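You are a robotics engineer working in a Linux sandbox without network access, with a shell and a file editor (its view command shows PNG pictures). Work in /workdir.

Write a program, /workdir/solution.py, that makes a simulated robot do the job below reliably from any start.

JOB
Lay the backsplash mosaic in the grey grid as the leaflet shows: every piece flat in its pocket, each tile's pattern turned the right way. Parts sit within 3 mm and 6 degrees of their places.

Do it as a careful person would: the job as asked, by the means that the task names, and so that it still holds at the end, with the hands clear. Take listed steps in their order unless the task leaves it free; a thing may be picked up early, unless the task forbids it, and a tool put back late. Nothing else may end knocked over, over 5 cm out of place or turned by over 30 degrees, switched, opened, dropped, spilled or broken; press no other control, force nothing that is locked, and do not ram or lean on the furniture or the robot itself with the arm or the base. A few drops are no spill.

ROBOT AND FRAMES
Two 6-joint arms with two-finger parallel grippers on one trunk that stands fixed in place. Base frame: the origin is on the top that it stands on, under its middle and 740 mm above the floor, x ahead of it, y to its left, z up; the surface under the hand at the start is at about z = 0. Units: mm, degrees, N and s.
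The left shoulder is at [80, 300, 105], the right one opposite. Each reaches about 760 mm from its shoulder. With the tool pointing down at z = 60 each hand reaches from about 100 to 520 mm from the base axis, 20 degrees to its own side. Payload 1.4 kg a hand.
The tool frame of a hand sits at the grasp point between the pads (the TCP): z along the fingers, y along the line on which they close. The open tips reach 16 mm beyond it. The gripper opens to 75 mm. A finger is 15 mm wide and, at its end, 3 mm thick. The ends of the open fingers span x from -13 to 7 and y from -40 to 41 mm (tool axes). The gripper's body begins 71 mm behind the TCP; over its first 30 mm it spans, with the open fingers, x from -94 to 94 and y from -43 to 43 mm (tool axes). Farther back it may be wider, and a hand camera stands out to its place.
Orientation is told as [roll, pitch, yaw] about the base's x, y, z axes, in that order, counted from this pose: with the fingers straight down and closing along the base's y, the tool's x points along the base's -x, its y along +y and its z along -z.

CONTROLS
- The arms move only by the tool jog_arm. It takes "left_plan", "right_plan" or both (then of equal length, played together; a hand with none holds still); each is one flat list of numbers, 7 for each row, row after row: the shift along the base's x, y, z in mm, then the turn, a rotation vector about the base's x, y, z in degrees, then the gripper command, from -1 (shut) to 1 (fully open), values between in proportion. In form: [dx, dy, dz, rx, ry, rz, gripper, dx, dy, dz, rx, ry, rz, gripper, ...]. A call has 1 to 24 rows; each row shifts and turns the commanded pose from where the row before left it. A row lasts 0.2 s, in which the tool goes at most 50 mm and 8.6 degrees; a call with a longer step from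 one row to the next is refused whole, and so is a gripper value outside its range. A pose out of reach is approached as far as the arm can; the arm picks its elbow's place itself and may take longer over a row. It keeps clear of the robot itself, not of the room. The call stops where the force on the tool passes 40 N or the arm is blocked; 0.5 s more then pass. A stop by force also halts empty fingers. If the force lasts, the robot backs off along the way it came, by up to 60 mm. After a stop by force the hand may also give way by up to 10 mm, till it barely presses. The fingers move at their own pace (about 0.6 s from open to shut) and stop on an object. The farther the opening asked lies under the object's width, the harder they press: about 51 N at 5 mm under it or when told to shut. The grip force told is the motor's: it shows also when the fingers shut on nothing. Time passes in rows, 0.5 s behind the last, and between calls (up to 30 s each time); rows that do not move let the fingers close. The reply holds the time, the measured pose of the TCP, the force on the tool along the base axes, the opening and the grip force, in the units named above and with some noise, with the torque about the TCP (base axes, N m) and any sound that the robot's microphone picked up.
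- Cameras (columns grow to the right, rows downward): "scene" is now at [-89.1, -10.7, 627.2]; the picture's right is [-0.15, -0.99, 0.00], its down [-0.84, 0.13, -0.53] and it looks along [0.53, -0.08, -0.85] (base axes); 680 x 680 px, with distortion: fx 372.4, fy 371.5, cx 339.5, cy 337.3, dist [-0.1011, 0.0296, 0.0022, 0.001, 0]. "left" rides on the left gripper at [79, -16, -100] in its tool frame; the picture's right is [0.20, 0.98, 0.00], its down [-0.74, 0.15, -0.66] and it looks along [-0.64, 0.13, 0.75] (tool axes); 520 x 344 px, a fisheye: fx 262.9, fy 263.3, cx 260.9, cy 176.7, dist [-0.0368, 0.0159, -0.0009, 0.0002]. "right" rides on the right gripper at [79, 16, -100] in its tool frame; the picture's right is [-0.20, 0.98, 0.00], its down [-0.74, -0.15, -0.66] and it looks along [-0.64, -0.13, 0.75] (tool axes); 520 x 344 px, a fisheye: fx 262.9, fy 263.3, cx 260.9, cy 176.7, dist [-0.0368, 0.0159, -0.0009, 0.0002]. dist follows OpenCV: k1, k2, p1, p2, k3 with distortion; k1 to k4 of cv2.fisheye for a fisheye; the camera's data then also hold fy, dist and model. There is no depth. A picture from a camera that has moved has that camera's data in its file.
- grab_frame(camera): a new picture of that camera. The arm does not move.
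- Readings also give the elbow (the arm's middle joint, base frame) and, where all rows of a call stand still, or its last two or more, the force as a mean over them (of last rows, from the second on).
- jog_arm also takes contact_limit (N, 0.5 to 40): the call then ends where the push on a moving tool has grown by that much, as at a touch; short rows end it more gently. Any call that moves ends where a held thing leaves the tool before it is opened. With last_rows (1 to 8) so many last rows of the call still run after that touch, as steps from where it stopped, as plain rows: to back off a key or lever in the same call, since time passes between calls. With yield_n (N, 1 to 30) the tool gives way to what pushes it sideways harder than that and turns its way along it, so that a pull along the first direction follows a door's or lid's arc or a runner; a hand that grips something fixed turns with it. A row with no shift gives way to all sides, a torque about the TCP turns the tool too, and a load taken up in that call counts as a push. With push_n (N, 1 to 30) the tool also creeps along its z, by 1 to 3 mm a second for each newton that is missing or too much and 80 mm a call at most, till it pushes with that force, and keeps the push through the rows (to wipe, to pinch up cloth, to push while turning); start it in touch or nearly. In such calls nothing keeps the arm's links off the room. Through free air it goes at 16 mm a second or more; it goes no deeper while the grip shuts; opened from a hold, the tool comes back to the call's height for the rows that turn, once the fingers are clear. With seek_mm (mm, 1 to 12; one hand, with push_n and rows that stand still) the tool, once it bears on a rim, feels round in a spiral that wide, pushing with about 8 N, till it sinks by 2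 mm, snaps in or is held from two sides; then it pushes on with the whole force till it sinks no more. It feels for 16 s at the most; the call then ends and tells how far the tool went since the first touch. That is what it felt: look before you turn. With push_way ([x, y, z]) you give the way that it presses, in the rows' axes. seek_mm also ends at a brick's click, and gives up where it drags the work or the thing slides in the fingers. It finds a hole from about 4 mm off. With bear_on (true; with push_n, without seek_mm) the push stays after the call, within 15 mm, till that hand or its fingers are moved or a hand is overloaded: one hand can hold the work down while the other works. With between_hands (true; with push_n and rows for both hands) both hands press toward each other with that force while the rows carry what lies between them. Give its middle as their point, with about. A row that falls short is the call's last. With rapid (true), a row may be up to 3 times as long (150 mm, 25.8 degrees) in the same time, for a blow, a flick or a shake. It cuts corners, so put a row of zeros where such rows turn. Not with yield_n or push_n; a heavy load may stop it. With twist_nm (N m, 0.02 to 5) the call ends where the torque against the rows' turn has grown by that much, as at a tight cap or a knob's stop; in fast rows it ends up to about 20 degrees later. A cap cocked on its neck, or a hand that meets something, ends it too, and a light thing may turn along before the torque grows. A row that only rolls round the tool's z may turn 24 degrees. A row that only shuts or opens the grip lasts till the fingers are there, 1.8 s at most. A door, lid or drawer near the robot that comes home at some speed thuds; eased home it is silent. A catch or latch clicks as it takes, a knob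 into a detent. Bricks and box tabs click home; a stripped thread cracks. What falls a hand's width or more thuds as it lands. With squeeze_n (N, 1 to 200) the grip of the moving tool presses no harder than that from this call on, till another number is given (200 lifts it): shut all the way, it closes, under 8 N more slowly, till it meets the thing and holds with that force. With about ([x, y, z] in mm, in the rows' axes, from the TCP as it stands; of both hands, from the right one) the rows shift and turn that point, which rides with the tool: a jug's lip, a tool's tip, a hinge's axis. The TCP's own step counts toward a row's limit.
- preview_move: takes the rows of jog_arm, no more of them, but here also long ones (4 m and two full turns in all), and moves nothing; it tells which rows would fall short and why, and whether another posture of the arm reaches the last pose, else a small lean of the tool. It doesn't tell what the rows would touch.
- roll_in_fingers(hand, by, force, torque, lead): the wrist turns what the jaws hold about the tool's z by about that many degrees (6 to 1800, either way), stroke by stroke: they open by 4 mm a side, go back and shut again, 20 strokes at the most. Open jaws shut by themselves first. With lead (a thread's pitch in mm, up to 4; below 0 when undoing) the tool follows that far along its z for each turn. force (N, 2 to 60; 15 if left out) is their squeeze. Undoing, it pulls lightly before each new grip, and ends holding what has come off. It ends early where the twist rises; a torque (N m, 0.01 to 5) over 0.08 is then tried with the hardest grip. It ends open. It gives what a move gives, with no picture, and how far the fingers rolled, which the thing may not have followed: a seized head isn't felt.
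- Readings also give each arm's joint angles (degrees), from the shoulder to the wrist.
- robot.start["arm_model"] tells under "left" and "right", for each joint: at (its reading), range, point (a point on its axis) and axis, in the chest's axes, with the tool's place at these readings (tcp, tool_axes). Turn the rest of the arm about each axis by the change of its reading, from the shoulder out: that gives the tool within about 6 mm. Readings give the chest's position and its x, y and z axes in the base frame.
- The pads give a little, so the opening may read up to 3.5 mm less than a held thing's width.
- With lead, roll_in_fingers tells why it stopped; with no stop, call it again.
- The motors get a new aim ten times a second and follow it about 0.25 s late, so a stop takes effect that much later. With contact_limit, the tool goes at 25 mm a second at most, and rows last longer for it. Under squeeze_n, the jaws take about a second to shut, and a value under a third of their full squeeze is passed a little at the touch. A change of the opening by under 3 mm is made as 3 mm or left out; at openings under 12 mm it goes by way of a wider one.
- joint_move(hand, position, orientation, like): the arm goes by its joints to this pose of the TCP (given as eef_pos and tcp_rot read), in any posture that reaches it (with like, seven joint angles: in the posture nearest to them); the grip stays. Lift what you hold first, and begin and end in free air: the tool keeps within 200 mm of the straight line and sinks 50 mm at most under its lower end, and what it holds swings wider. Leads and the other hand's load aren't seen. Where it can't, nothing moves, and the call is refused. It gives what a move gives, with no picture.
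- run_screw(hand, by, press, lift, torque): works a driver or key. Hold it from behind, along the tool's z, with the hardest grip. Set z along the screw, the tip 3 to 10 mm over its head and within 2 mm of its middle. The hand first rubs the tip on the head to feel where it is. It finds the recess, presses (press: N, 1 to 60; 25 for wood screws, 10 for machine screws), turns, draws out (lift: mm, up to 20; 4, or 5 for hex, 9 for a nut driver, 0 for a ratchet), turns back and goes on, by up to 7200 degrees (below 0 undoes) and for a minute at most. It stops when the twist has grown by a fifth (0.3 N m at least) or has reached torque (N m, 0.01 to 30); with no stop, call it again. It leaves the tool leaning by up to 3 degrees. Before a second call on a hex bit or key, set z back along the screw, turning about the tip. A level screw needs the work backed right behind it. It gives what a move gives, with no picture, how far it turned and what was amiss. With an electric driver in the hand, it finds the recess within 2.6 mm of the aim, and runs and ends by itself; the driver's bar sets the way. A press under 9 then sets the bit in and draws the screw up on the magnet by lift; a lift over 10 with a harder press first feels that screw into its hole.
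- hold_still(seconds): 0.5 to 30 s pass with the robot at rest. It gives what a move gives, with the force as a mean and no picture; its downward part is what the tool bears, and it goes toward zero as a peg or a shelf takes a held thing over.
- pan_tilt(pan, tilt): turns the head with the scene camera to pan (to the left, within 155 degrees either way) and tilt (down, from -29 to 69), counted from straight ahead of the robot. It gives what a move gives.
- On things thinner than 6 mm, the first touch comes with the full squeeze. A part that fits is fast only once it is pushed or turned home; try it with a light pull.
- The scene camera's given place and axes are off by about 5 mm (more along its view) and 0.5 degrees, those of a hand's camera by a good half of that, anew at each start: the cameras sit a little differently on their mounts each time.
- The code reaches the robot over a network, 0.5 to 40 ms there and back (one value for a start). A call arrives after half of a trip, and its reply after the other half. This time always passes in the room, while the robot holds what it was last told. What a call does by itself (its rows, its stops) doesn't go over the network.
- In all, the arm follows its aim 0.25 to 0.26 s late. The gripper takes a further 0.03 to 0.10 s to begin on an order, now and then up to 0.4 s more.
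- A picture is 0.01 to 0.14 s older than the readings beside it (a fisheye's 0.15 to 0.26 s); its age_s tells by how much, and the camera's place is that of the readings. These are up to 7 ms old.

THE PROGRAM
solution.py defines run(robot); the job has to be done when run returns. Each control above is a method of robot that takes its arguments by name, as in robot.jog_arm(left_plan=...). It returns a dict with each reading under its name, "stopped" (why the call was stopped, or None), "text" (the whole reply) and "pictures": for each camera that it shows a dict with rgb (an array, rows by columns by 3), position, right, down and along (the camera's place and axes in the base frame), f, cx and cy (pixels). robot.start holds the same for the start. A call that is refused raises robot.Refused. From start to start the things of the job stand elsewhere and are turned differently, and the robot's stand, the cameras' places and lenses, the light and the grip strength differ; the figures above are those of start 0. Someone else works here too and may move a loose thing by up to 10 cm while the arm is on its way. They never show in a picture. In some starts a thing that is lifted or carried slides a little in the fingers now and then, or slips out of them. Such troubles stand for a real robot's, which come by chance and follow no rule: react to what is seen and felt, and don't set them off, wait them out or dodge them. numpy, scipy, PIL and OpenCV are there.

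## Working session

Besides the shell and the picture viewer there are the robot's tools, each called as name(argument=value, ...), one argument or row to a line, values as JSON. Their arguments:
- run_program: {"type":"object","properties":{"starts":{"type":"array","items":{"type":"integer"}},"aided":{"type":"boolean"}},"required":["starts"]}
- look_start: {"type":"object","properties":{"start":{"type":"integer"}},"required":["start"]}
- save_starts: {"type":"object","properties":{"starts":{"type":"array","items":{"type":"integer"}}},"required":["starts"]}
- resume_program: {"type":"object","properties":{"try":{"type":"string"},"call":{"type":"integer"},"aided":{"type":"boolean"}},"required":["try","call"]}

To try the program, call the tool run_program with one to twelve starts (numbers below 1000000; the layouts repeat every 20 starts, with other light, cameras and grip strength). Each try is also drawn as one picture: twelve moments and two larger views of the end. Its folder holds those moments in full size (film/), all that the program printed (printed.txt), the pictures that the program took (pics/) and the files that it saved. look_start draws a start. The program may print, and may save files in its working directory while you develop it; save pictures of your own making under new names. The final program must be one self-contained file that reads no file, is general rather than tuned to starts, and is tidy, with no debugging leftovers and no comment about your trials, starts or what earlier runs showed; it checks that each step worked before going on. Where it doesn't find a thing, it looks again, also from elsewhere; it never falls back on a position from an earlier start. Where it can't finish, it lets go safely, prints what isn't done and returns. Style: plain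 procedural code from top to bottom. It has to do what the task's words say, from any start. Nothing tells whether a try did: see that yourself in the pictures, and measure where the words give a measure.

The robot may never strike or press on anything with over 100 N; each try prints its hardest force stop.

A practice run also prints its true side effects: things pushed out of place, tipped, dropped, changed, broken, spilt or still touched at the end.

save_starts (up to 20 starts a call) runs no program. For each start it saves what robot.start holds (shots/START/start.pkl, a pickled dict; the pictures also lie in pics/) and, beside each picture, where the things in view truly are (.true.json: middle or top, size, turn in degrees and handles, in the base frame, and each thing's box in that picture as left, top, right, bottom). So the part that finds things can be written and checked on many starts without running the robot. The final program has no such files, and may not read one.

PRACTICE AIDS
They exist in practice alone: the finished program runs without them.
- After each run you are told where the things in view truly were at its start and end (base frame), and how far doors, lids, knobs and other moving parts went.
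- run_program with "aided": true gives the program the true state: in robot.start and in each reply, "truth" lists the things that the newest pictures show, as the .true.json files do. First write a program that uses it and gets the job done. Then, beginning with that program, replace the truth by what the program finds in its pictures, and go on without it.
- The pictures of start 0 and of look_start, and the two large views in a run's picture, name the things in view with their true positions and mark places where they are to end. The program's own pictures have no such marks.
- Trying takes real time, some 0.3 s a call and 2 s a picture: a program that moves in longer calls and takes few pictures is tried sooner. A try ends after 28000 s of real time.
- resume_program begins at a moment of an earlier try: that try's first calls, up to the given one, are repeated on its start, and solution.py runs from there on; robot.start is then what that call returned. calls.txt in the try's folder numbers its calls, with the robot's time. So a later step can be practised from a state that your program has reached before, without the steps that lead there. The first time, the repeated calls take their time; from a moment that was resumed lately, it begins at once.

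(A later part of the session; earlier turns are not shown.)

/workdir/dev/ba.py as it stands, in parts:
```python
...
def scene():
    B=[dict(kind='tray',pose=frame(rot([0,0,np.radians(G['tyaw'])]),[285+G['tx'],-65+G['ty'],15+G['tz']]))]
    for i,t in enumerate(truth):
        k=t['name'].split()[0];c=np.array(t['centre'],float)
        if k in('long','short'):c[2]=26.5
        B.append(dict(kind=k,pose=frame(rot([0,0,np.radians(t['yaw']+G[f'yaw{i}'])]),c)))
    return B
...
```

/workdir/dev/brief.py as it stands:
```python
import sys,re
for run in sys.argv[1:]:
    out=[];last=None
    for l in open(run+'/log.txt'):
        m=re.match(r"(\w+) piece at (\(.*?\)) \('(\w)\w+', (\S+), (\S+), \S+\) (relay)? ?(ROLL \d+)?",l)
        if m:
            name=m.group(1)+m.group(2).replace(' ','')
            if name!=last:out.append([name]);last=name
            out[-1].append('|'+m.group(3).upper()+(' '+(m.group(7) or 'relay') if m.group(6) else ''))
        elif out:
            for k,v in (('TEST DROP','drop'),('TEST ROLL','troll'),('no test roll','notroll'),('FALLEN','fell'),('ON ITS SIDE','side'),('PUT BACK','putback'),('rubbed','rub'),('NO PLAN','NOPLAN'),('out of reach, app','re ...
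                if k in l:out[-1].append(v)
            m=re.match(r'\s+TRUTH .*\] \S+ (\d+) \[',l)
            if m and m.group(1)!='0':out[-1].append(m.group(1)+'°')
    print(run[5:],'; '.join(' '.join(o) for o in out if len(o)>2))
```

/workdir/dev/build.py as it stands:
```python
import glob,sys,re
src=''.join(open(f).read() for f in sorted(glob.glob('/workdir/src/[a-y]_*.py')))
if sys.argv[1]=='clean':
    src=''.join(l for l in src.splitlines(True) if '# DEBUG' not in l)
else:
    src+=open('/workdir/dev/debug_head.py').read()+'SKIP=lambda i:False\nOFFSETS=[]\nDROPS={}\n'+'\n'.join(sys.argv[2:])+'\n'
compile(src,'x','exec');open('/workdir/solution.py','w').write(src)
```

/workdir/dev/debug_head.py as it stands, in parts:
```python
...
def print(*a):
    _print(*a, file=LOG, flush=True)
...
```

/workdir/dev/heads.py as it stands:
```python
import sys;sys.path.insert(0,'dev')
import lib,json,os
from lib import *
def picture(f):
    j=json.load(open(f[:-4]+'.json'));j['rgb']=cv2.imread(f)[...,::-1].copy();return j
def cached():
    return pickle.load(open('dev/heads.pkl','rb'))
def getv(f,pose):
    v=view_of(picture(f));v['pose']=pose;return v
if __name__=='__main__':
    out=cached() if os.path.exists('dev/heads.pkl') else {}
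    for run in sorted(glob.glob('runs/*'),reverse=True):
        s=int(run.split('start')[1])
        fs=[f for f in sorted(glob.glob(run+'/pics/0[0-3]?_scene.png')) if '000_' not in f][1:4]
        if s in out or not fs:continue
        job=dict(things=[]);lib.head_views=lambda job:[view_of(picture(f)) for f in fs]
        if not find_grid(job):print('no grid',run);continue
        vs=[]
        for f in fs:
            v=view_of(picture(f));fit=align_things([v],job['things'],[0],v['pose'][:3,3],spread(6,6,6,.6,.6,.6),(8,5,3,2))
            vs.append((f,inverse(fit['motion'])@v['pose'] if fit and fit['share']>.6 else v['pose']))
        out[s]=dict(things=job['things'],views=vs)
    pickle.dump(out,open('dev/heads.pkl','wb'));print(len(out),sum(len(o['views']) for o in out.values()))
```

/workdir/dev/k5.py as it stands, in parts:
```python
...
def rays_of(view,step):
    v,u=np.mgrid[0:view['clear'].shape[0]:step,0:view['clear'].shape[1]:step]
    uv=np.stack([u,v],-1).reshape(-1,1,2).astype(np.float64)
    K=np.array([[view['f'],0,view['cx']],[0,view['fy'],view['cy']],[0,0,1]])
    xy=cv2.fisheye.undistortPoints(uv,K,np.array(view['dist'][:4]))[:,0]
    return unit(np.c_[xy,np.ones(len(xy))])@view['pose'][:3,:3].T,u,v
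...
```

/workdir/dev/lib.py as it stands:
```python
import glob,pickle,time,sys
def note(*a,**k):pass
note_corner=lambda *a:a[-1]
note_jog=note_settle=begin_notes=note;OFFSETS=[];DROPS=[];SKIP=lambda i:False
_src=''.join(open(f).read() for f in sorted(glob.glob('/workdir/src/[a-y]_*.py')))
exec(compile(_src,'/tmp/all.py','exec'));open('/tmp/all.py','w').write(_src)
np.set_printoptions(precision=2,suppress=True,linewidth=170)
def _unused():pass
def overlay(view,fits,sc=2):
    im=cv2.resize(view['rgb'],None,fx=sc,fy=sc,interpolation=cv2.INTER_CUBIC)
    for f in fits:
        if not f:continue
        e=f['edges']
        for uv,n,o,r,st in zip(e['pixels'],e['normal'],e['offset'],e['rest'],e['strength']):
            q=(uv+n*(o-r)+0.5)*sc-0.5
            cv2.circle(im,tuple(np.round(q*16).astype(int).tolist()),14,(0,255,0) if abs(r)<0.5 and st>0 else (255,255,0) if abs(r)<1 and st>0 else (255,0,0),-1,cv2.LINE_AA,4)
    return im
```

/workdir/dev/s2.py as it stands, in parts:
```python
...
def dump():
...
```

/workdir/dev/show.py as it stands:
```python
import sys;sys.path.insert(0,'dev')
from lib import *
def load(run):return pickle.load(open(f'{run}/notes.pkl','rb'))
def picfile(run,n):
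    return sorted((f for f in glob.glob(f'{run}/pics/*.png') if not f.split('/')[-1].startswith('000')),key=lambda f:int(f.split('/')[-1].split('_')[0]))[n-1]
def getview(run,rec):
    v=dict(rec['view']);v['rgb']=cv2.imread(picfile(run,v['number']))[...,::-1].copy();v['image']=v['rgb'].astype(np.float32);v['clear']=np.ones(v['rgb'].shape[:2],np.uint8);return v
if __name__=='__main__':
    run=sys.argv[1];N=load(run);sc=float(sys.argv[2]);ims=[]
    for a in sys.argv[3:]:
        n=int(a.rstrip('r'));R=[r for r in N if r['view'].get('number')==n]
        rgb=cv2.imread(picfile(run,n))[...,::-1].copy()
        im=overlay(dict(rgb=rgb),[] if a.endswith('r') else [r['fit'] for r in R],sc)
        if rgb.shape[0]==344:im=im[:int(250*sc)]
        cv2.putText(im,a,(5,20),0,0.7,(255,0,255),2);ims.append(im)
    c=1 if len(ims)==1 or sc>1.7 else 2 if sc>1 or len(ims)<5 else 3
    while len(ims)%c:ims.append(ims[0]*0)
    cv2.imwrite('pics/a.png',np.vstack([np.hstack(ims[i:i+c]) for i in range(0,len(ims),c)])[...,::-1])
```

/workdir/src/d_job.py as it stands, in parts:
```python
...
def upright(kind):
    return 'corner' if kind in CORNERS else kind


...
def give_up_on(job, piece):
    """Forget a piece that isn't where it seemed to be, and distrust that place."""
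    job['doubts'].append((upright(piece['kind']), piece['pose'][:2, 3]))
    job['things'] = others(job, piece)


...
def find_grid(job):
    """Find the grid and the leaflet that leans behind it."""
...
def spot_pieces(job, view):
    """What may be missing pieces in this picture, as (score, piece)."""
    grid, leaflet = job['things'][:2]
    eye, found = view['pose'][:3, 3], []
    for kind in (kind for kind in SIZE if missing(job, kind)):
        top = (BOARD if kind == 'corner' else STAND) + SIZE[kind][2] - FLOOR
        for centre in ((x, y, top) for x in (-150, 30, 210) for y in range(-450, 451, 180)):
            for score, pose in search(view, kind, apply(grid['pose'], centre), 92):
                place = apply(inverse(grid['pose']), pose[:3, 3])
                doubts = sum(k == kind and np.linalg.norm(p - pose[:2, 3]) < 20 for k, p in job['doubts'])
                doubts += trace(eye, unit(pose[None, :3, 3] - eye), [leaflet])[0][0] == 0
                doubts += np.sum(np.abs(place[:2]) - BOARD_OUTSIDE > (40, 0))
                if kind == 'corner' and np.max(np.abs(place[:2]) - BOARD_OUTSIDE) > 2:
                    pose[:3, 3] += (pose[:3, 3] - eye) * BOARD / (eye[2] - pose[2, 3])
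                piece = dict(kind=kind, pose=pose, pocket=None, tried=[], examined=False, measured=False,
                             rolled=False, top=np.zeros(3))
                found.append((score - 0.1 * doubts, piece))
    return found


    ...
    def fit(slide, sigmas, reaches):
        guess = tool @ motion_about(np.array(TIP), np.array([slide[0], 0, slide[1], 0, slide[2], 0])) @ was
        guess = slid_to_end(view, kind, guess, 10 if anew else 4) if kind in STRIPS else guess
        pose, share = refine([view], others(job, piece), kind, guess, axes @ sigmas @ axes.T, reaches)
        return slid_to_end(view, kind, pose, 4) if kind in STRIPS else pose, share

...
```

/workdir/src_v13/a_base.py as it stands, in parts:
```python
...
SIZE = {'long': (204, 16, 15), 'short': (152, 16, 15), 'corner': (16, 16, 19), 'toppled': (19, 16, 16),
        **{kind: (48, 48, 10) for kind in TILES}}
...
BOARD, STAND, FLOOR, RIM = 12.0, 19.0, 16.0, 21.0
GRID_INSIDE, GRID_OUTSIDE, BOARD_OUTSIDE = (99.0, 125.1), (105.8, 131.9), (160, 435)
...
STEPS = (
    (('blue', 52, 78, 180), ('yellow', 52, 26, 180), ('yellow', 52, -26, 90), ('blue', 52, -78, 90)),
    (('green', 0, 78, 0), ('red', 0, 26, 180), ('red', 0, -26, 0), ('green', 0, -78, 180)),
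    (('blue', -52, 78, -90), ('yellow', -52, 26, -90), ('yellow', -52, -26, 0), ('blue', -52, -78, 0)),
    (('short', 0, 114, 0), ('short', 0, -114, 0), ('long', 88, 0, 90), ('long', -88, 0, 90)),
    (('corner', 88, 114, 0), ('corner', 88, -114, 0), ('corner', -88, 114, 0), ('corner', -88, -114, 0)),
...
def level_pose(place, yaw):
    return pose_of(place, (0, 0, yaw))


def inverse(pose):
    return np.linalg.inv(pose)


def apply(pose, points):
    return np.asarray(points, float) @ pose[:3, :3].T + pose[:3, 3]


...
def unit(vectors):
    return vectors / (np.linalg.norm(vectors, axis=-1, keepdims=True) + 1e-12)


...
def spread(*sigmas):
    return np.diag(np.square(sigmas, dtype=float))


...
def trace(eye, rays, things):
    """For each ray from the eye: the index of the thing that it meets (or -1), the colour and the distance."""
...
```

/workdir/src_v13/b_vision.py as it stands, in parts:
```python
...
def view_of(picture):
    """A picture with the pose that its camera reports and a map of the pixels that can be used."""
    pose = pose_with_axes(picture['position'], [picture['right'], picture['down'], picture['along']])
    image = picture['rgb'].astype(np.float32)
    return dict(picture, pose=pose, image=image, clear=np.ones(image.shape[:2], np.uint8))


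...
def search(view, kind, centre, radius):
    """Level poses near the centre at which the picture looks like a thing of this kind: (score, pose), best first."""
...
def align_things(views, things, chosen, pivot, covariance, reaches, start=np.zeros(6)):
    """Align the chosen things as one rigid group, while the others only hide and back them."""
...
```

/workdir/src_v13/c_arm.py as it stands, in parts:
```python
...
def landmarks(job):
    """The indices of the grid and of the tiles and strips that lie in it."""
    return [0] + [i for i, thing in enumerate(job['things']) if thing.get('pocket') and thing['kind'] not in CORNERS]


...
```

```bash
cd /workdir; cat > dev/m1.py <<'E'
import sys;sys.path.insert(0,'dev')
import lib,os
from heads import *
run='runs/032_start175'
fs=sorted(glob.glob(run+'/pics/*scene.png'),key=lambda f:int(os.path.basename(f).split('_')[0]))
job=dict(things=[],doubts=[]);lib.head_views=lambda job:[view_of(picture(f)) for f in fs[1:2]]
find_grid(job);grid=job['things'][0]['pose']
job['pockets']=[dict(kind=k,pose=grid@level_pose((x,y,SIZE[k][2]),yaw),piece=None) for st in STEPS for k,x,y,yaw in st]
base=list(job['things'])
for f in fs[2:11]:
    n=int(os.path.basename(f).split('_')[0])
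    job['things']=base+([dict(kind=p['kind'],pose=p['pose'],pocket=p) for p in job['pockets'][:16]] if n>700 else [])
    v=view_of(picture(f));fit=align_things([v],job['things'],landmarks(job),v['pose'][:3,3],spread(6,6,6,.6,.6,.6),(8,5,3,2))
    if fit and fit['share']>.6:v['pose']=inverse(fit['motion'])@v['pose']
    lib.missing=lambda job,kind:kind=='corner'
    F=sorted(spot_pieces(job,v),key=lambda m:-m[0])[:12]
    print(n,round(fit['share'],2),[(round(s,2),*apply(inverse(grid),p['pose'][:3,3])[:2].round().astype(int).tolist()) for s,p in F])
E
OMP_NUM_THREADS=1 python3 dev/m1.py | sed 's/np.float64//g'
```

```text
grid [ 343.6  -115.41   16.  ] 0.06888294151442144 leaflet 0.9887640449438202 [175.55 -25.45 -11.3 ]
13 0.99 [((0.91), 118, -344), ((0.86), 121, -345), ((0.84), 141, 231), ((0.82), 143, -228), ((0.65), 152, 131), ((0.55), 46, 207), ((0.55), -122, 250), ((0.52), 42, -330), ((0.51), 74, -380), ((0.5), -224, -221), ((0.5), 79, -171), ((0.5), 76, 178)]
17 1.0 [((0.9), 120, -345), ((0.86), 123, -345), ((0.85), 139, 231), ((0.78), 143, -226), ((0.67), 153, 131), ((0.56), -122, 250), ((0.55), 46, 208), ((0.54), 72, -381), ((0.49), 39, 333), ((0.49), -164, -305), ((0.49), 76, 180), ((0.48), -67, -380)]
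20 1.0 [((0.92), 118, -345), ((0.87), 121, -345), ((0.84), 143, -228), ((0.84), 139, 231), ((0.66), 152, 131), ((0.55), -122, 252), ((0.53), 48, 208), ((0.52), 69, -383), ((0.51), 78, -171), ((0.51), -43, 330), ((0.5), 76, 178), ((0.5), -221, -226)]
735 0.98 [((0.91), 120, -345), ((0.86), 123, -345), ((0.84), 138, 230), ((0.81), 143, -228), ((0.66), 150, 131), ((0.66), -87, -117), ((0.57), -88, 114), ((0.55), 39, 97), ((0.54), 96, -119), ((0.53), 24, 98), ((0.53), -57, 93), ((0.53), -16, 98)]
738 0.97 [((0.9), 118, -345), ((0.86), 138, 230), ((0.85), 123, -345), ((0.8), 143, -228), ((0.68), -87, -117), ((0.67), 150, 131), ((0.56), 41, 97), ((0.54), -88, 114), ((0.53), -28, 129), ((0.52), 50, 129), ((0.52), 96, -117), ((0.52), 24, 98)]
741 0.98 [((0.92), 118, -345), ((0.86), 121, -345), ((0.84), 143, -228), ((0.83), 138, 230), ((0.69), -87, -116), ((0.66), 150, 131), ((0.57), -87, 112), ((0.54), 41, 96), ((0.53), 54, 129), ((0.53), -55, 93), ((0.53), 96, -119), ((0.52), 26, 96)]
868 0.97 [((0.85), 138, 231), ((0.82), 143, -226), ((0.66), 150, 131), ((0.65), -87, -117), ((0.64), 96, 114), ((0.58), -88, 114), ((0.55), 39, 97), ((0.54), 96, -119), ((0.53), 0, 129), ((0.52), -57, 93), ((0.52), 54, 96), ((0.51), -16, 98)]
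871 0.96 [((0.85), 138, 231), ((0.81), 143, -226), ((0.71), -87, -116), ((0.67), 150, 131), ((0.61), 95, 114), ((0.54), 39, 97), ((0.53), 30, 97), ((0.53), 96, -117), ((0.52), -57, 96), ((0.52), -57, -94), ((0.52), 27, -97), ((0.51), -22, 129)]
951 0.98 [((0.84), 138, 231), ((0.69), 96, -117), ((0.68), -87, -117), ((0.66), 150, 131), ((0.64), 95, 114), ((0.56), -88, 114), ((0.54), 39, 97), ((0.53), -49, 129), ((0.53), 24, 98), ((0.53), -55, 93), ((0.52), -105, -81), ((0.51), -16, 98)]
```

```bash
cd /workdir; cat > dev/m2.py <<'E'
import sys;sys.path.insert(0,'dev')
import lib,os
from heads import *
H=cached();out={}
print(len(H))
for s,h in sorted(H.items()):
    grid,leaflet=h['things'][:2];out[s]=[]
    for f,pose in h['views']:
        if not os.path.exists(f):continue
        v=getv(f,pose);eye=pose[:3,3];F=[]
        for centre in ((x,y,BOARD+19-FLOOR) for x in (-150,30,210) for y in range(-450,451,180)):
            for score,p in search(v,'corner',apply(grid['pose'],centre),92):
                place=apply(inverse(grid['pose']),p[:3,3])
                hits=[int(trace(eye,unit(p[None,:3,3]-(0,0,dz)-eye),[leaflet])[0][0]==0) for dz in (0,10,19)]
                F.append((score,*place[:2],*hits,np.sum(np.abs(place[:2])-BOARD_OUTSIDE>(40,0))))
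        out[s].append(np.array(F))
pickle.dump(out,open('dev/m2.pkl','wb'))
E
(OMP_NUM_THREADS=1 timeout 570 python3 dev/heads.py | tail -1)
```

```text
103 197
```

```bash
cd /workdir; time OMP_NUM_THREADS=1 timeout 575 python3 dev/m2.py
```

```text
103
real	1m43.736s
user	1m43.142s
sys	0m0.212s
```

```bash
cd /workdir; cat > dev/m3.py <<'E'
import pickle,numpy as np
np.set_printoptions(precision=2,suppress=True,linewidth=200)
O=pickle.load(open('dev/m2.pkl','rb'))
def nms(F,sc):
    keep=[]
    for i in np.argsort(-sc):
        if all(np.hypot(*(F[i,1:3]-F[j,1:3]))>14 for j in keep):keep.append(i)
    return keep
for name,col in (('top',3),('mid',4),('foot',5)):
    fourth,fifth=[],[]
    for s,vs in O.items():
        if not vs:continue
        F=np.vstack(vs);sc=F[:,0]-0.1*(F[:,col]+F[:,6]);k=nms(F,sc)
        fourth.append((round(sc[k[3]],2),s,*F[k[3],1:3].round().astype(int).tolist()));fifth.append((round(sc[k[4]],2),s,*F[k[4],1:3].round().astype(int).tolist()))
    print(name,'lowest 4th',str(sorted(fourth)[:14]).replace('np.float64',''));print(name,'highest 5th',str(sorted(fifth)[::-1][:14]).replace('np.float64',''))
E
python3 dev/m3.py
```

```text
top lowest 4th [((0.67), 62, 150, -175), ((0.67), 175, 153, 131), ((0.68), 2, 151, -175), ((0.68), 75, 151, 132), ((0.68), 162, 168, 216), ((0.69), 82, 151, -173), ((0.69), 95, 152, 131), ((0.69), 142, 167, 216), ((0.73), 85, 135, 150), ((0.73), 141, 163, -283), ((0.74), 181, 163, -285), ((0.75), 81, 165, -285), ((0.76), 61, 164, -282), ((0.76), 101, 164, -285)]
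top highest 5th [((0.74), 179, -178, -165), ((0.74), 171, -180, -163), ((0.74), 131, -180, -163), ((0.74), 101, -178, -165), ((0.73), 164, -179, -166), ((0.73), 151, -180, -163), ((0.73), 141, -179, -165), ((0.73), 121, -178, -165), ((0.73), 99, -179, -163), ((0.73), 91, -175, -157), ((0.73), 81, -179, -159), ((0.73), 44, -177, -160), ((0.72), 144, -179, -165), ((0.72), 124, -180, -162)]
mid lowest 4th [((0.68), 162, 168, 216), ((0.69), 2, 168, 216), ((0.69), 62, 165, 215), ((0.69), 82, 168, 216), ((0.69), 142, 167, 216), ((0.73), 85, 135, 150), ((0.73), 141, 163, -283), ((0.74), 181, 163, -285), ((0.75), 81, 165, -285), ((0.76), 61, 164, -282), ((0.76), 101, 164, -285), ((0.76), 107, 149, 141), ((0.76), 121, 163, -285), ((0.76), 161, 165, -285)]
mid highest 5th [((0.74), 179, -178, -165), ((0.74), 171, -180, -163), ((0.74), 131, -180, -163), ((0.74), 101, -178, -165), ((0.73), 164, -179, -166), ((0.73), 151, -180, -163), ((0.73), 141, -179, -165), ((0.73), 121, -178, -165), ((0.73), 99, -179, -163), ((0.73), 91, -175, -157), ((0.73), 81, -179, -159), ((0.73), 44, -177, -160), ((0.72), 144, -179, -165), ((0.72), 124, -180, -162)]
foot lowest 4th [((0.68), 162, 168, 216), ((0.69), 2, 168, 216), ((0.69), 62, 165, 215), ((0.69), 82, 168, 216), ((0.69), 142, 167, 216), ((0.73), 85, 135, 150), ((0.73), 141, 163, -283), ((0.74), 181, 163, -285), ((0.75), 81, 165, -285), ((0.76), 61, 164, -282), ((0.76), 101, 164, -285), ((0.76), 107, 149, 141), ((0.76), 121, 163, -285), ((0.76), 161, 165, -285)]
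foot highest 5th [((0.74), 179, -178, -165), ((0.74), 171, -180, -163), ((0.74), 131, -180, -163), ((0.74), 101, -178, -165), ((0.73), 164, -179, -166), ((0.73), 151, -180, -163), ((0.73), 141, -179, -165), ((0.73), 121, -178, -165), ((0.73), 99, -179, -163), ((0.73), 91, -175, -157), ((0.73), 81, -179, -159), ((0.73), 44, -177, -160), ((0.72), 144, -179, -165), ((0.72), 124, -180, -162)]
```

```bash
cd /workdir; python3 - <<'E'
p='src/d_job.py';s=open(p).read()
def sub(a,b):
    global s
    assert s.count(a)==1,(s.count(a),a);s=s.replace(a,b)
sub('''    """Forget a piece that isn't where it seemed to be, and distrust that place."""
    job['doubts'].append((upright(piece['kind']), piece['pose'][:2, 3]))
''','''    """Forget a piece that isn't where it seemed to be, and distrust the places where it was first and last seen."""
    job['doubts'].append((upright(piece['kind']), np.array([piece['spotted'], piece['pose'][:2, 3]])))
''')
sub('''                doubts = sum(k == kind and np.linalg.norm(p - pose[:2, 3]) < 20 for k, p in job['doubts'])
                doubts += trace(eye, unit(pose[None, :3, 3] - eye), [leaflet])[0][0] == 0
                doubts += np.sum(np.abs(place[:2]) - BOARD_OUTSIDE > (40, 0))
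                if kind == 'corner' and np.max(np.abs(place[:2]) - BOARD_OUTSIDE) > 2:
                    pose[:3, 3] += (pose[:3, 3] - eye) * BOARD / (eye[2] - pose[2, 3])
                piece = dict(kind=kind, pose=pose, pocket=None, tried=[], examined=False, measured=False,
                             rolled=False, top=np.zeros(3))
''','''                middle = apply(pose, [(0, 0, -SIZE[kind][2] / 2)])
                if kind == 'corner' and np.max(np.abs(place[:2]) - BOARD_OUTSIDE) > 2:
                    pose[:3, 3] += (pose[:3, 3] - eye) * BOARD / (eye[2] - pose[2, 3])
                doubts = sum(k == kind and min(np.linalg.norm(p - pose[:2, 3], axis=1)) < 20 for k, p in job['doubts'])
                doubts += trace(eye, unit(middle - eye), [leaflet])[0][0] == 0
                doubts += np.sum(np.abs(place[:2]) - BOARD_OUTSIDE > (40, 0))
                piece = dict(kind=kind, pose=pose, spotted=pose[:2, 3], pocket=None, tried=[], examined=False,
                             measured=False, rolled=False, top=np.zeros(3))
''')
open(p,'w').write(s)
E
grep -n "give_up_on\|\['pose'\]\[.*\] *[-+]\?= " src/*.py; cat dev/stress*.txt | cut -c1-200
```

```text
src/d_job.py:24:def give_up_on(job, piece):
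src/d_job.py:351:    give_up_on(job, piece)
def setup_test(job):
    r = np.random.default_rng(int(abs(job['things'][0]['pose'][0, 3]) * 1000))
    s = lambda: float(r.uniform(0.1, 0.9))
    DROPS.update(short=[['roll', None, s()], [s(), None, 'roll']][r.integers(2)], long=[['roll', None, s()], [s(), None, 'roll']][r.integers(2)], corner=[None] * r.integers(4) + [s()])
    print('DROPS', DROPS)
def setup_test(job):
    r = np.random.default_rng(int(abs(job['things'][0]['pose'][0, 3]) * 1000))
    s = lambda: float(r.uniform(0.05, 0.95))
    DROPS.update(tile=[None] * r.integers(5) + [s()] + [None] * r.integers(1, 6) + [s()], short=[[None, 'roll'], [s(), None, s()]][r.integers(2)], long=[[s(), None, 'roll'], [s(), None, s()]][r.intege
    print('DROPS', DROPS)
def fill(job, pocket):
    if any(missing(job, k) for k in STRIPS): survey(job, STRIPS)
    rnd = np.random.default_rng(job['shots'] + int(job['time']))
    for piece in [p for p in loose(job) if p['kind'] in STRIPS]:
        was = piece['kind'], piece['pose']
        piece.update(kind=STRIPS[was[0] == 'long'], pose=piece['pose'] @ pose_of((rnd.choice([-26, 26]), 0, 0)))
        measure_strip(job, piece)
        print('   RESULT', was[0], piece['kind'], (piece['pose'] - was[1])[:2, 3], apply(inverse(job['things'][0]['pose']), piece['pose'][:3, 3]))
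    raise SystemExit
```

```bash
cd /workdir; cat > dev/stress4.txt <<'E'
_spot = spot_pieces
def spot_pieces(job, view):
    found = _spot(job, view)
    if view['model'] != 'fisheye':
        found = [(s - 0.3 * (p['kind'] == 'corner' and apply(inverse(job['things'][0]['pose']), p['pose'][:3, 3])[0] > 145), p) for s, p in found]
    return found
E
python3 dev/build.py debug "$(cat dev/stress4.txt)"
```

```text
(no output)
```

run_program(
  starts=[175,162,161,147],
  aided=true,
)

```text
start 175: the program ran to its end; ended at 2158 s after 1040 calls; force stops 0; side effects: none; picture: runs/033_start175/film.png
truly, at the start (base frame, mm): blue tile middle [230.0, 75.0, 24.0], turned -93.0 degrees; yellow tile middle [230.0, -385.0, 24.0], turned -178.0 degrees; yellow tile middle [315.0, 155.0, 24.0], turned -89.0 degrees; blue tile middle [230.0, -305.0, 24.0], turned -92.0 degrees; green tile middle [400.0, -305.0, 24.0], turned -87.0 degrees; red tile middle [315.0, -385.0, 24.0], turned 93.0 degrees; red tile middle [400.0, 155.0, 24.0], turned -2.0 degrees; green tile middle [315.0, -305.0, 24.0], turned 89.0 degrees; blue tile middle [230.0, 155.0, 24.0], turned -177.0 degrees; yellow tile middle [315.0, 75.0, 24.0], turned -1.0 degrees; yellow tile middle [400.0, -385.0, 24.0], turned 179.0 degrees; blue tile middle [400.0, 75.0, 24.0], turned 88.0 degrees; long border strip middle [335.0, 280.0, 27.0], turned 0.0 degrees; short border strip middle [335.0, 230.0, 27.0], turned 0.0 degrees; long border strip middle [335.0, -510.0, 27.0], turned 0.0 degrees; short border strip middle [335.0, -460.0, 27.0], turned 0.0 degrees
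truly, at the end (base frame, mm): purple t-shirt middle [287.0, -708.0, 44.0], its own corners (two of the hem, then the upper outer ends) [[295.0, -802.0, 3.0], [269.0, -698.0, 2.0], [416.0, -789.0, 12.0], [228.0, -777.0, 1.0]], the middle of its top edge [319.0, -598.0, 5.0], 12% lying open
real 2234 cpu 254 empty []

start 162: the program ran to its end; ended at 1933 s after 948 calls; force stops 0; side effects: none; picture: runs/033_start162/film.png
truly, at the start (base frame, mm): blue tile middle [230.0, 75.0, 24.0], turned -93.0 degrees; yellow tile middle [230.0, -385.0, 24.0], turned -178.0 degrees; yellow tile middle [315.0, 155.0, 24.0], turned -89.0 degrees; blue tile middle [230.0, -305.0, 24.0], turned -92.0 degrees; green tile middle [400.0, -305.0, 24.0], turned -87.0 degrees; red tile middle [315.0, -385.0, 24.0], turned 93.0 degrees; red tile middle [400.0, 155.0, 24.0], turned -2.0 degrees; green tile middle [315.0, -305.0, 24.0], turned 89.0 degrees; blue tile middle [230.0, 155.0, 24.0], turned -177.0 degrees; yellow tile middle [315.0, 75.0, 24.0], turned -1.0 degrees; yellow tile middle [400.0, -385.0, 24.0], turned 179.0 degrees; blue tile middle [400.0, 75.0, 24.0], turned 88.0 degrees; long border strip middle [335.0, 280.0, 27.0], turned 0.0 degrees; short border strip middle [335.0, 230.0, 27.0], turned 0.0 degrees; long border strip middle [335.0, -510.0, 27.0], turned 0.0 degrees; short border strip middle [335.0, -460.0, 27.0], turned 0.0 degrees
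truly, at the end (base frame, mm): purple t-shirt middle [287.0, -708.0, 44.0], its own corners (two of the hem, then the upper outer ends) [[295.0, -802.0, 3.0], [269.0, -698.0, 2.0], [416.0, -789.0, 12.0], [228.0, -777.0, 1.0]], the middle of its top edge [319.0, -598.0, 5.0], 12% lying open
real 2049 cpu 241 empty []

start 161: the program ran to its end; ended at 2402 s after 1144 calls; force stops 0; side effects: none; picture: runs/033_start161/film.png
truly, at the start (base frame, mm): blue tile middle [180.0, 25.0, 24.0], turned -93.0 degrees; yellow tile middle [180.0, -435.0, 24.0], turned -178.0 degrees; yellow tile middle [265.0, 105.0, 24.0], turned -89.0 degrees; blue tile middle [180.0, -355.0, 24.0], turned -92.0 degrees; green tile middle [350.0, -355.0, 24.0], turned -87.0 degrees; red tile middle [265.0, -435.0, 24.0], turned 93.0 degrees; red tile middle [350.0, 105.0, 24.0], turned -2.0 degrees; green tile middle [265.0, -355.0, 24.0], turned 89.0 degrees; blue tile middle [180.0, 105.0, 24.0], turned -177.0 degrees; yellow tile middle [265.0, 25.0, 24.0], turned -1.0 degrees; yellow tile middle [350.0, -435.0, 24.0], turned 179.0 degrees; blue tile middle [350.0, 25.0, 24.0], turned 88.0 degrees; long border strip middle [285.0, 230.0, 27.0], turned 0.0 degrees; short border strip middle [285.0, 180.0, 27.0], turned 0.0 degrees; long border strip middle [285.0, -560.0, 27.0], turned 0.0 degrees; short border strip middle [285.0, -510.0, 27.0], turned 0.0 degrees
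truly, at the end (base frame, mm): purple t-shirt middle [237.0, -758.0, 44.0], its own corners (two of the hem, then the upper outer ends) [[245.0, -852.0, 3.0], [219.0, -748.0, 2.0], [366.0, -839.0, 12.0], [178.0, -827.0, 1.0]], the middle of its top edge [269.0, -648.0, 5.0], 12% lying open
real 2565 cpu 403 empty []

start 147: the program ran to its end; ended at 1817 s after 924 calls; force stops 0; side effects: none; picture: runs/033_start147/film.png
truly, at the start (base frame, mm): blue tile middle [180.0, 75.0, 24.0], turned -93.0 degrees; yellow tile middle [265.0, 155.0, 24.0], turned -89.0 degrees; blue tile middle [180.0, -305.0, 24.0], turned -92.0 degrees; green tile middle [350.0, -305.0, 24.0], turned -87.0 degrees; red tile middle [265.0, -385.0, 24.0], turned 93.0 degrees; red tile middle [350.0, 155.0, 24.0], turned -2.0 degrees; green tile middle [265.0, -305.0, 24.0], turned 89.0 degrees; blue tile middle [180.0, 155.0, 24.0], turned -177.0 degrees; yellow tile middle [265.0, 75.0, 24.0], turned -1.0 degrees; yellow tile middle [350.0, -385.0, 24.0], turned 179.0 degrees; blue tile middle [350.0, 75.0, 24.0], turned 88.0 degrees; long border strip middle [285.0, 280.0, 27.0], turned 0.0 degrees; short border strip middle [285.0, 230.0, 27.0], turned 0.0 degrees; long border strip middle [285.0, -510.0, 27.0], turned 0.0 degrees; short border strip middle [285.0, -460.0, 27.0], turned 0.0 degrees; corner tile middle [431.0, 27.0, 22.0], turned 136.0 degrees
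truly, at the end (base frame, mm): purple t-shirt middle [237.0, -708.0, 44.0], its own corners (two of the hem, then the upper outer ends) [[245.0, -802.0, 3.0], [219.0, -698.0, 2.0], [366.0, -789.0, 12.0], [178.0, -777.0, 1.0]], the middle of its top edge [269.0, -598.0, 5.0], 12% lying open
real 1883 cpu 163 empty []
```

```bash
cd /workdir; python3 dev/brief.py runs/033_* | cut -c1-250; python3 dev/fin.py runs/033_* | cut -c1-260; for s in 175 162 161 147; do echo == $s; grep -n "survey corner\|examine corner\|examine toppled\|^corner\|NO PLAN\|TRUTH corner" runs/033_start$s/log.txt | cut -c1-120 | head -40; done
```

```text
033_start147 long(-88,0) |L survey survey
033_start161 red(0,-26) |R |R; blue(-52,-78) |R survey survey survey; corner(88,114) |R survey; corner(88,-114) |R survey reach reach reach reach reach; corner(-88,114) |L survey NOPLAN survey
033_start162 yellow(52,-26) |R fell |R; long(-88,0) |L fell 3° 3° |L survey survey
033_start175 long(-88,0) |L survey; corner(88,114) |R survey
runs/033_start147 bad [(18, None)] cubes [(255, (1.0), (0.0), (26.0), 0.0, 0), (257, (0.0), (0.0), (26.0), 0.0, 0), (257, (0.0), (-1.0), (26.0), 0.0, 0)] leaflet [(183, [556.0, -158.0, 133.0])]
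runs/033_start161 bad [] cubes [(329, (1.0), (0.0), (26.0), 0.0, 0), (331, (1.0), (0.0), (26.0), 0.0, 0), (313, (1.0), (0.0), (26.0), -1.0, 0), (331, (0.0), (0.0), (26.0), -1.0, 0)] leaflet [(204, [564.0, -181.0, 133.0])]
runs/033_start162 bad [] cubes [(264, (1.0), (0.0), (26.0), -1.0, 0), (270, (0.0), (1.0), (26.0), 1.0, 0), (269, (0.0), (1.0), (26.0), 0.0, 0), (267, (0.0), (0.0), (26.0), 0.0, 0)] leaflet [(197, [605.0, -140.0, 133.0])]
runs/033_start175 bad [] cubes [(226, (0.0), (0.0), (26.0), 0.0, 0), (281, (1.0), (0.0), (26.0), 0.0, 0), (281, (-1.0), (0.0), (26.0), 0.0, 0), (278, (1.0), (0.0), (26.0), 0.0, 0)] leaflet [(187, [605.0, -140.0, 133.0])]
== 175
6:  survey corner 0.9 [ 462. -459.] -45
15:  survey corner 0.84 [484. 116.] -15
17:  survey corner 0.82 [ 486. -343.] -30
529:  survey corner 0.7 [ 257. -233.] -15
539:   examine corner 1.41 [  2.21  -1.77   0.99   0.02   0.05 -32.44] [ 464.64 -460.64   31.99] 0.1 [173, 174, 175, 176
540:   TRUTH corner tile [455.0, -461.0, 22.0] 12.0 0 [12.0, 31.0]
549:   examine corner 1.5 [-3.13 -0.82  0.19 -0.02  0.03 -3.9 ] [481.14 115.03  31.19] 0.0 [180, 181, 182, 183, 184] [Tr
550:   TRUTH corner tile [473.0, 115.0, 22.0] -18.0 0 [12.0, 31.0]
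558:   examine corner 1.27 [-1.28  0.79 -0.71 -0.01 -0.01 -0.88] [ 485.16 -342.36   30.29] 0.0 [185, 186, 187, 188, 189]
559:   TRUTH corner tile [476.0, -342.0, 22.0] 150.0 0 [12.0, 31.0]
565:   examine corner 0.4 [ 30.85  28.02  14.96  11.43  -6.6  -18.87] [ 287.57 -204.57   45.96] 13.1 [190, 191, 192, 193
570:   examine corner 0.82 [ 16.52  57.46  15.55  -4.77  -3.09 -73.67] [ 273.24 -175.13   46.55] 5.3 [195, 196] [True, T
576:   examine corner 0.36 [ -1.89 -29.37   1.7    7.52  -4.54   3.44] [ 271.35 -204.51   48.25] 4.9 [197, 198, 199, 200
578:corner piece at (88, 114) ('right', -14, 90, 32.0)   [ 465. -461.] t 1506.4 # 200
603:   examine corner 1.17 [ 0.57 -0.45 -0.12  0.03  0.   -0.74] [432.04  -1.75  34.88] 0.0 [205, 206, 207, 208, 209] [T
609:  survey corner 0.76 [465. 120.] -30
616:   examine corner 1.04 [  27.91 -103.76    1.06   -0.05    0.01    1.08] [492.68  16.37  32.06] 0.1 [216, 217, 218, 
623:   examine corner 1.01 [ 1.18 -0.76 -1.89  0.04  0.02  4.1 ] [493.86  15.61  30.17] 0.0 [223, 224, 225, 226, 227] [T
624:   TRUTH corner tile [485.0, 16.0, 22.0] 153.0 0 [12.0, 31.0]
625:corner piece at (88, -114) ('right', 22, 180, 43.0)   [494.  16.] t 1734.3 # 227
647:   examine corner 1.13 [ 0.66 -0.51  0.03  0.01  0.01  2.59] [ 432.4  -229.81   35.03] 0.0 [232, 233, 234, 235, 236]
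648:   TRUTH corner tile [423.0, -229.0, 26.0] -90.0 0 [16.0, 35.0]
650:corner piece at (-88, 114) ('left', 0, 90, 18.9)   [481. 115.] t 1843.6 # 238
668:   examine corner 1.09 [-0.73 -0.06  0.41 -0.01  0.04  0.91] [254.74  -1.58  35.41] 0.0 [243, 244, 245, 246, 247] [T
669:   TRUTH corner tile [246.0, -1.0, 26.0] -90.0 0 [16.0, 35.0]
671:corner piece at (-88, -114) ('right', 0, 270, 10.1)   [ 485. -342.] t 1941.1 # 249
693:   examine corner 1.23 [ 0.66  0.3   0.06  0.01 -0.03  0.04] [ 256.41 -229.21   35.06] 0.0 [254, 255, 256, 257, 258]
746:   examine corner 1.2 [-0.36  0.02 -0.07  0.02 -0.01 -0.59] [431.67  -1.73  34.93] 0.0 [270, 271, 272, 273, 274] [Tr
754:   examine corner 1.24 [-0.   -0.15 -0.17  0.01  0.02 -1.35] [ 432.4  -229.96   34.83] 0.0 [277, 278, 279, 280, 281]
755:   TRUTH corner tile [424.0, -229.0, 26.0] -90.0 0 [16.0, 35.0]
== 162
4:  survey corner 0.92 [ 451. -474.] -45
16:  survey corner 0.81 [483. -14.] -75
527:  survey corner 0.84 [ 491. -295.] -90
529:  survey corner 0.72 [494. 104.] -90
539:   examine corner 1.41 [ 2.16 -1.8   0.04 -0.01 -0.03  0.74] [ 453.09 -475.39   31.04] 0.0 [189, 190, 191, 192, 193]
545:   examine corner 1.15 [-1.77  0.13 -0.53 -0.    0.05 16.23] [481.08 -13.93  30.47] 0.0 [196, 197, 198, 199, 200] [T
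546:   TRUTH corner tile [476.0, -12.0, 22.0] 119.0 0 [12.0, 31.0]
554:   examine corner 1.23 [ -0.19   2.    -0.87  -0.01  -0.04 -15.46] [ 491.24 -292.55   30.13] 0.0 [201, 202, 203, 204
555:   TRUTH corner tile [485.0, -291.0, 22.0] 162.0 0 [12.0, 31.0]
562:   examine corner 0.92 [ 16.08  -6.22 -12.81  -0.04   0.02  -0.32] [510.39  98.22  18.19] 0.0 [206, 207, 208, 209] [
563:   TRUTH corner tile [506.0, 101.0, 10.0] 89.0 0 [0.0, 19.0]
564:corner piece at (88, 114) ('left', -30, 90, 69.2)   [510.  98.] t 1414.1 # 209
581:   examine corner 1.08 [ 0.32 -0.07 -0.04  0.01 -0.   -0.61] [428.6   -2.5   34.96] 0.0 [214, 215, 216, 217, 218] [T
582:   TRUTH corner tile [424.0, -1.0, 26.0] 89.0 0 [16.0, 35.0]
584:corner piece at (88, -114) ('right', -22, 90, 39.8)   [481. -14.] t 1520.6 # 218
603:   examine corner 1.21 [-0.06 -0.35 -0.06  0.01 -0.01  1.17] [ 428.9  -230.77   34.94] 0.0 [223, 224, 225, 226, 227]
604:   TRUTH corner tile [424.0, -228.0, 26.0] 91.0 0 [16.0, 35.0]
606:corner piece at (-88, 114) ('right', -7, 180, 21.6)   [ 491. -293.] t 1579.5 # 229
623:   examine corner 1.02 [-0.41 -0.33  0.05  0.    0.   -1.48] [251.87  -3.28  35.05] 0.0 [234, 235, 236, 237, 238] [T
624:   TRUTH corner tile [247.0, 0.0, 26.0] 180.0 0 [16.0, 35.0]
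626:corner piece at (-88, -114) ('right', 0, 90, 8.7)   [ 453. -475.] t 1633.8 # 238
644:   examine corner 1.21 [-0.37 -0.37 -0.19 -0.01 -0.02 -0.83] [ 252.59 -231.32   34.81] 0.0 [243, 244, 245, 246, 247]
645:   TRUTH corner tile [247.0, -229.0, 26.0] -90.0 0 [16.0, 35.0]
691:   examine corner 0.99 [-0.26 -0.28 -0.2   0.03 -0.   -1.5 ] [428.34  -2.78  34.8 ] 0.0 [254, 255, 256, 257, 258] [T
692:   TRUTH corner tile [424.0, -1.0, 26.0] 89.0 0 [16.0, 35.0]
700:   examine corner 1.19 [ 0.05  0.13 -0.17 -0.01  0.02  1.75] [ 428.95 -230.64   34.83] 0.0 [261, 262, 263, 264, 265]
701:   TRUTH corner tile [423.0, -228.0, 26.0] 91.0 0 [16.0, 35.0]
711:   examine corner 1.02 [-0.12  0.12 -0.2  -0.01  0.    0.06] [ 252.47 -231.2    34.8 ] 0.0 [266, 267, 268, 269, 270]
712:   TRUTH corner tile [247.0, -229.0, 26.0] -90.0 0 [16.0, 35.0]
== 161
7:  survey corner 0.91 [399. 183.] -30
13:  survey corner 0.85 [ 429. -387.] -45
20:  survey corner 0.69 [ 117. -323.] -15
382:  survey corner 0.86 [429.   7.] -75
592:   examine corner 1.44 [ 0.37  2.14 -0.48  0.04 -0.01  7.3 ] [399.85 184.95  30.52] 0.0 [197, 198, 199, 200, 201] [F
593:   TRUTH corner tile [402.0, 178.0, 22.0] -23.0 0 [12.0, 31.0]
601:   examine corner 1.23 [-2.44  1.18 -0.11  0.01  0.05 -4.5 ] [ 426.21 -386.27   30.89] 0.1 [204, 205, 206, 207, 208]
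602:   TRUTH corner tile [424.0, -393.0, 22.0] 38.0 0 [12.0, 31.0]
610:   examine corner 1.12 [-1.8   1.51 -1.01 -0.01  0.1  38.44] [427.41   8.55  29.99] 0.1 [209, 210, 211, 212, 213] [T
611:   TRUTH corner tile [428.0, 2.0, 22.0] 57.0 0 [12.0, 31.0]
612:corner piece at (88, 114) ('right', 0, 0, 27.9)   [ 426. -386.] t 1457.7 # 213
633:   examine corner 1.13 [ 0.68 -0.19 -0.01  0.01 -0.02 -0.15] [373.73 -44.99  34.99] 0.0 [218, 219, 220, 221, 222] [T
634:   TRUTH corner tile [374.0, -51.0, 26.0] 180.0 0 [16.0, 35.0]
639:  survey corner 0.69 [ 199. -277.] -15
643:   examine toppled 0.58 [-5.39  5.73  1.51 -3.39 -2.44 12.85] [ 194.05 -271.67   32.51] 4.2 [226, 227, 228] [True, T
644:corner piece at (88, -114) ('right', 7, 180, 18.4)   [427.   9.] t 1581.9 # 230
665:   examine corner 1.2 [ 0.3  -0.74  0.13  0.01 -0.02 -0.77] [ 374.89 -273.53   35.13] 0.0 [236, 237, 238, 239, 240] 
666:   TRUTH corner tile [374.0, -279.0, 26.0] 0.0 0 [16.0, 35.0]
672:  survey corner 0.7 [167. 182.] -30
681:   examine corner 0.33 [-81.36  30.22 -11.94  -0.03  -0.03  17.05] [ 85.63 211.81  19.06] 0.0 [245, 246, 247, 248, 2
690:   examine corner 0.48 [ 13.17 -62.8   -1.22  -0.1   -0.   -53.13] [180.16 118.79  29.78] 0.1 [252, 253, 254] [False
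698:   examine corner 0.41 [-21.4   26.09   1.36   0.1    0.01  70.7 ] [158.76 144.88  31.15] 0.0 [257, 258] [False, Fal
699:corner piece at (-88, 114) ('left', 0, 90, 8.0)   [400. 185.] t 1845.0 # 260
723:   examine corner 1.21 [ 0.43 -0.23  0.14 -0.04  0.03  0.02] [197.48 -46.21  35.14] 0.1 [266, 267, 268, 269, 270] [T
724:   TRUTH corner tile [198.0, -51.0, 26.0] -91.0 0 [16.0, 35.0]
730:  survey corner 0.69 [348. 135.] -15
737:   examine corner 0.2 [-7.97 -1.54  1.49  0.01  0.02 15.35] [340.51 133.27  32.49] 0.0 [275, 276, 277, 278, 279] [Tr
745:   examine corner 0.27 [ 1.34  3.82 -0.16 -0.02  0.04 -8.1 ] [349.83 138.63  30.84] 0.0 [282, 283, 284, 285] [False,
746:NO PLAN corner piece at (-88, -114)
754:  survey corner 0.84 [ 445. -405.] -75
762:   examine corner 1.02 [ 13.42 -41.58 -13.16   0.03   0.01 -10.84] [ 458.57 -447.04   17.84] 0.0 [294, 295, 296, 297
763:   TRUTH corner tile [456.0, -456.0, 10.0] -86.0 0 [0.0, 19.0]
772:   examine corner 1.19 [-0.11 -0.76  1.13 -0.07  0.06  1.01] [ 458.46 -447.8    18.97] 0.1 [301, 302, 303, 304, 305]
773:   TRUTH corner tile [456.0, -456.0, 10.0] -86.0 0 [0.0, 19.0]
774:corner piece at (-88, -114) ('right', 7, 0, 14.4)   [ 458. -448.] t 2200.0 # 305
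794:   examine corner 1.2 [-0.26  0.31  0.17  0.    0.03 -1.07] [ 198.33 -273.68   35.17] 0.0 [310, 311, 312, 313] [True
795:   TRUTH corner tile [197.0, -279.0, 26.0] -1.0 0 [16.0, 35.0]
841:   examine corner 1.24 [-0.05 -0.08  0.04 -0.   -0.   -0.04] [373.67 -45.07  35.04] 0.0 [320, 321, 322, 323, 324] [T
842:   TRUTH corner tile [374.0, -51.0, 26.0] 180.0 0 [16.0, 35.0]
850:   examine corner 1.19 [ 0.02  0.24  0.01 -0.   -0.01  0.92] [ 374.91 -273.29   35.01] 0.0 [327, 328, 329, 330, 331]
== 147
7:  survey corner 0.91 [ 377. -429.] -90
16:  survey corner 0.83 [ 416. -339.] -15
500:  survey corner 0.9 [435. 207.] -75
503:  survey corner 0.7 [432.  29.] -60
513:   examine corner 1.46 [ 3.06 -1.83  0.61  0.01 -0.01  5.69] [ 380.33 -431.07   31.61] 0.0 [176, 177, 178, 179, 180]
521:   examine corner 1.58 [-0.8   0.47 -0.21  0.04 -0.01 19.12] [ 415.47 -338.47   30.79] 0.0 [183, 184, 185, 186, 187]
522:   TRUTH corner tile [422.0, -348.0, 22.0] -176.0 0 [12.0, 31.0]
532:   examine corner 1.42 [ 5.19  1.66 -0.31 -0.   -0.   33.77] [440.06 208.71  30.69] 0.0 [188, 189, 190, 191, 192] [T
533:   TRUTH corner tile [443.0, 200.0, 22.0] 47.0 0 [12.0, 31.0]
539:   examine corner 1.19 [-5.3   8.   -0.27 -0.12 -0.25 14.42] [426.88  36.55  30.73] 0.3 [193, 194, 195, 196, 197] [T
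540:   TRUTH corner tile [431.0, 27.0, 22.0] 136.0 0 [12.0, 31.0]
541:corner piece at (88, 114) ('left', -22, 0, 43.8)   [427.  37.] t 1365.6 # 197
560:   examine corner 1.28 [ 0.47  0.58  0.   -0.    0.01 -0.87] [369.31   8.95  35.  ] 0.0 [202, 203, 204, 205, 206] [T
561:   TRUTH corner tile [374.0, -1.0, 26.0] 180.0 0 [16.0, 35.0]
563:corner piece at (88, -114) ('right', 0, 0, 25.7)   [ 380. -431.] t 1445.6 # 206
584:   examine corner 1.29 [ 0.38  0.55  0.22 -0.    0.01  0.35] [ 367.7  -219.08   35.22] 0.0 [211, 212, 213, 214, 215]
586:corner piece at (-88, 114) ('left', 0, 90, 17.7)   [440. 209.] t 1520.7 # 217
606:   examine corner 1.27 [ 0.17  0.87  0.13  0.01 -0.01  0.36] [193.01  10.42  35.13] 0.0 [222, 223, 224, 225, 226] [T
608:corner piece at (-88, -114) ('right', 0, 270, 9.0)   [ 415. -338.] t 1599.8 # 228
626:   examine corner 1.07 [-0.27 -0.18  0.03  0.   -0.02  0.86] [ 191.05 -218.63   35.03] 0.0 [233, 234, 235, 236, 237]
672:   examine corner 1.2 [-0.32  0.02 -0.19  0.   -0.03  1.91] [368.99   8.97  34.81] 0.0 [246, 247, 248, 249, 250] [Tr
673:   TRUTH corner tile [374.0, -1.0, 26.0] 180.0 0 [16.0, 35.0]
681:   examine corner 1.31 [-0.2  -0.23 -0.17  0.02 -0.01  0.41] [ 367.5  -219.31   34.83] 0.0 [253, 254, 255, 256, 257]
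682:   TRUTH corner tile [373.0, -229.0, 26.0] -180.0 0 [16.0, 35.0]
```

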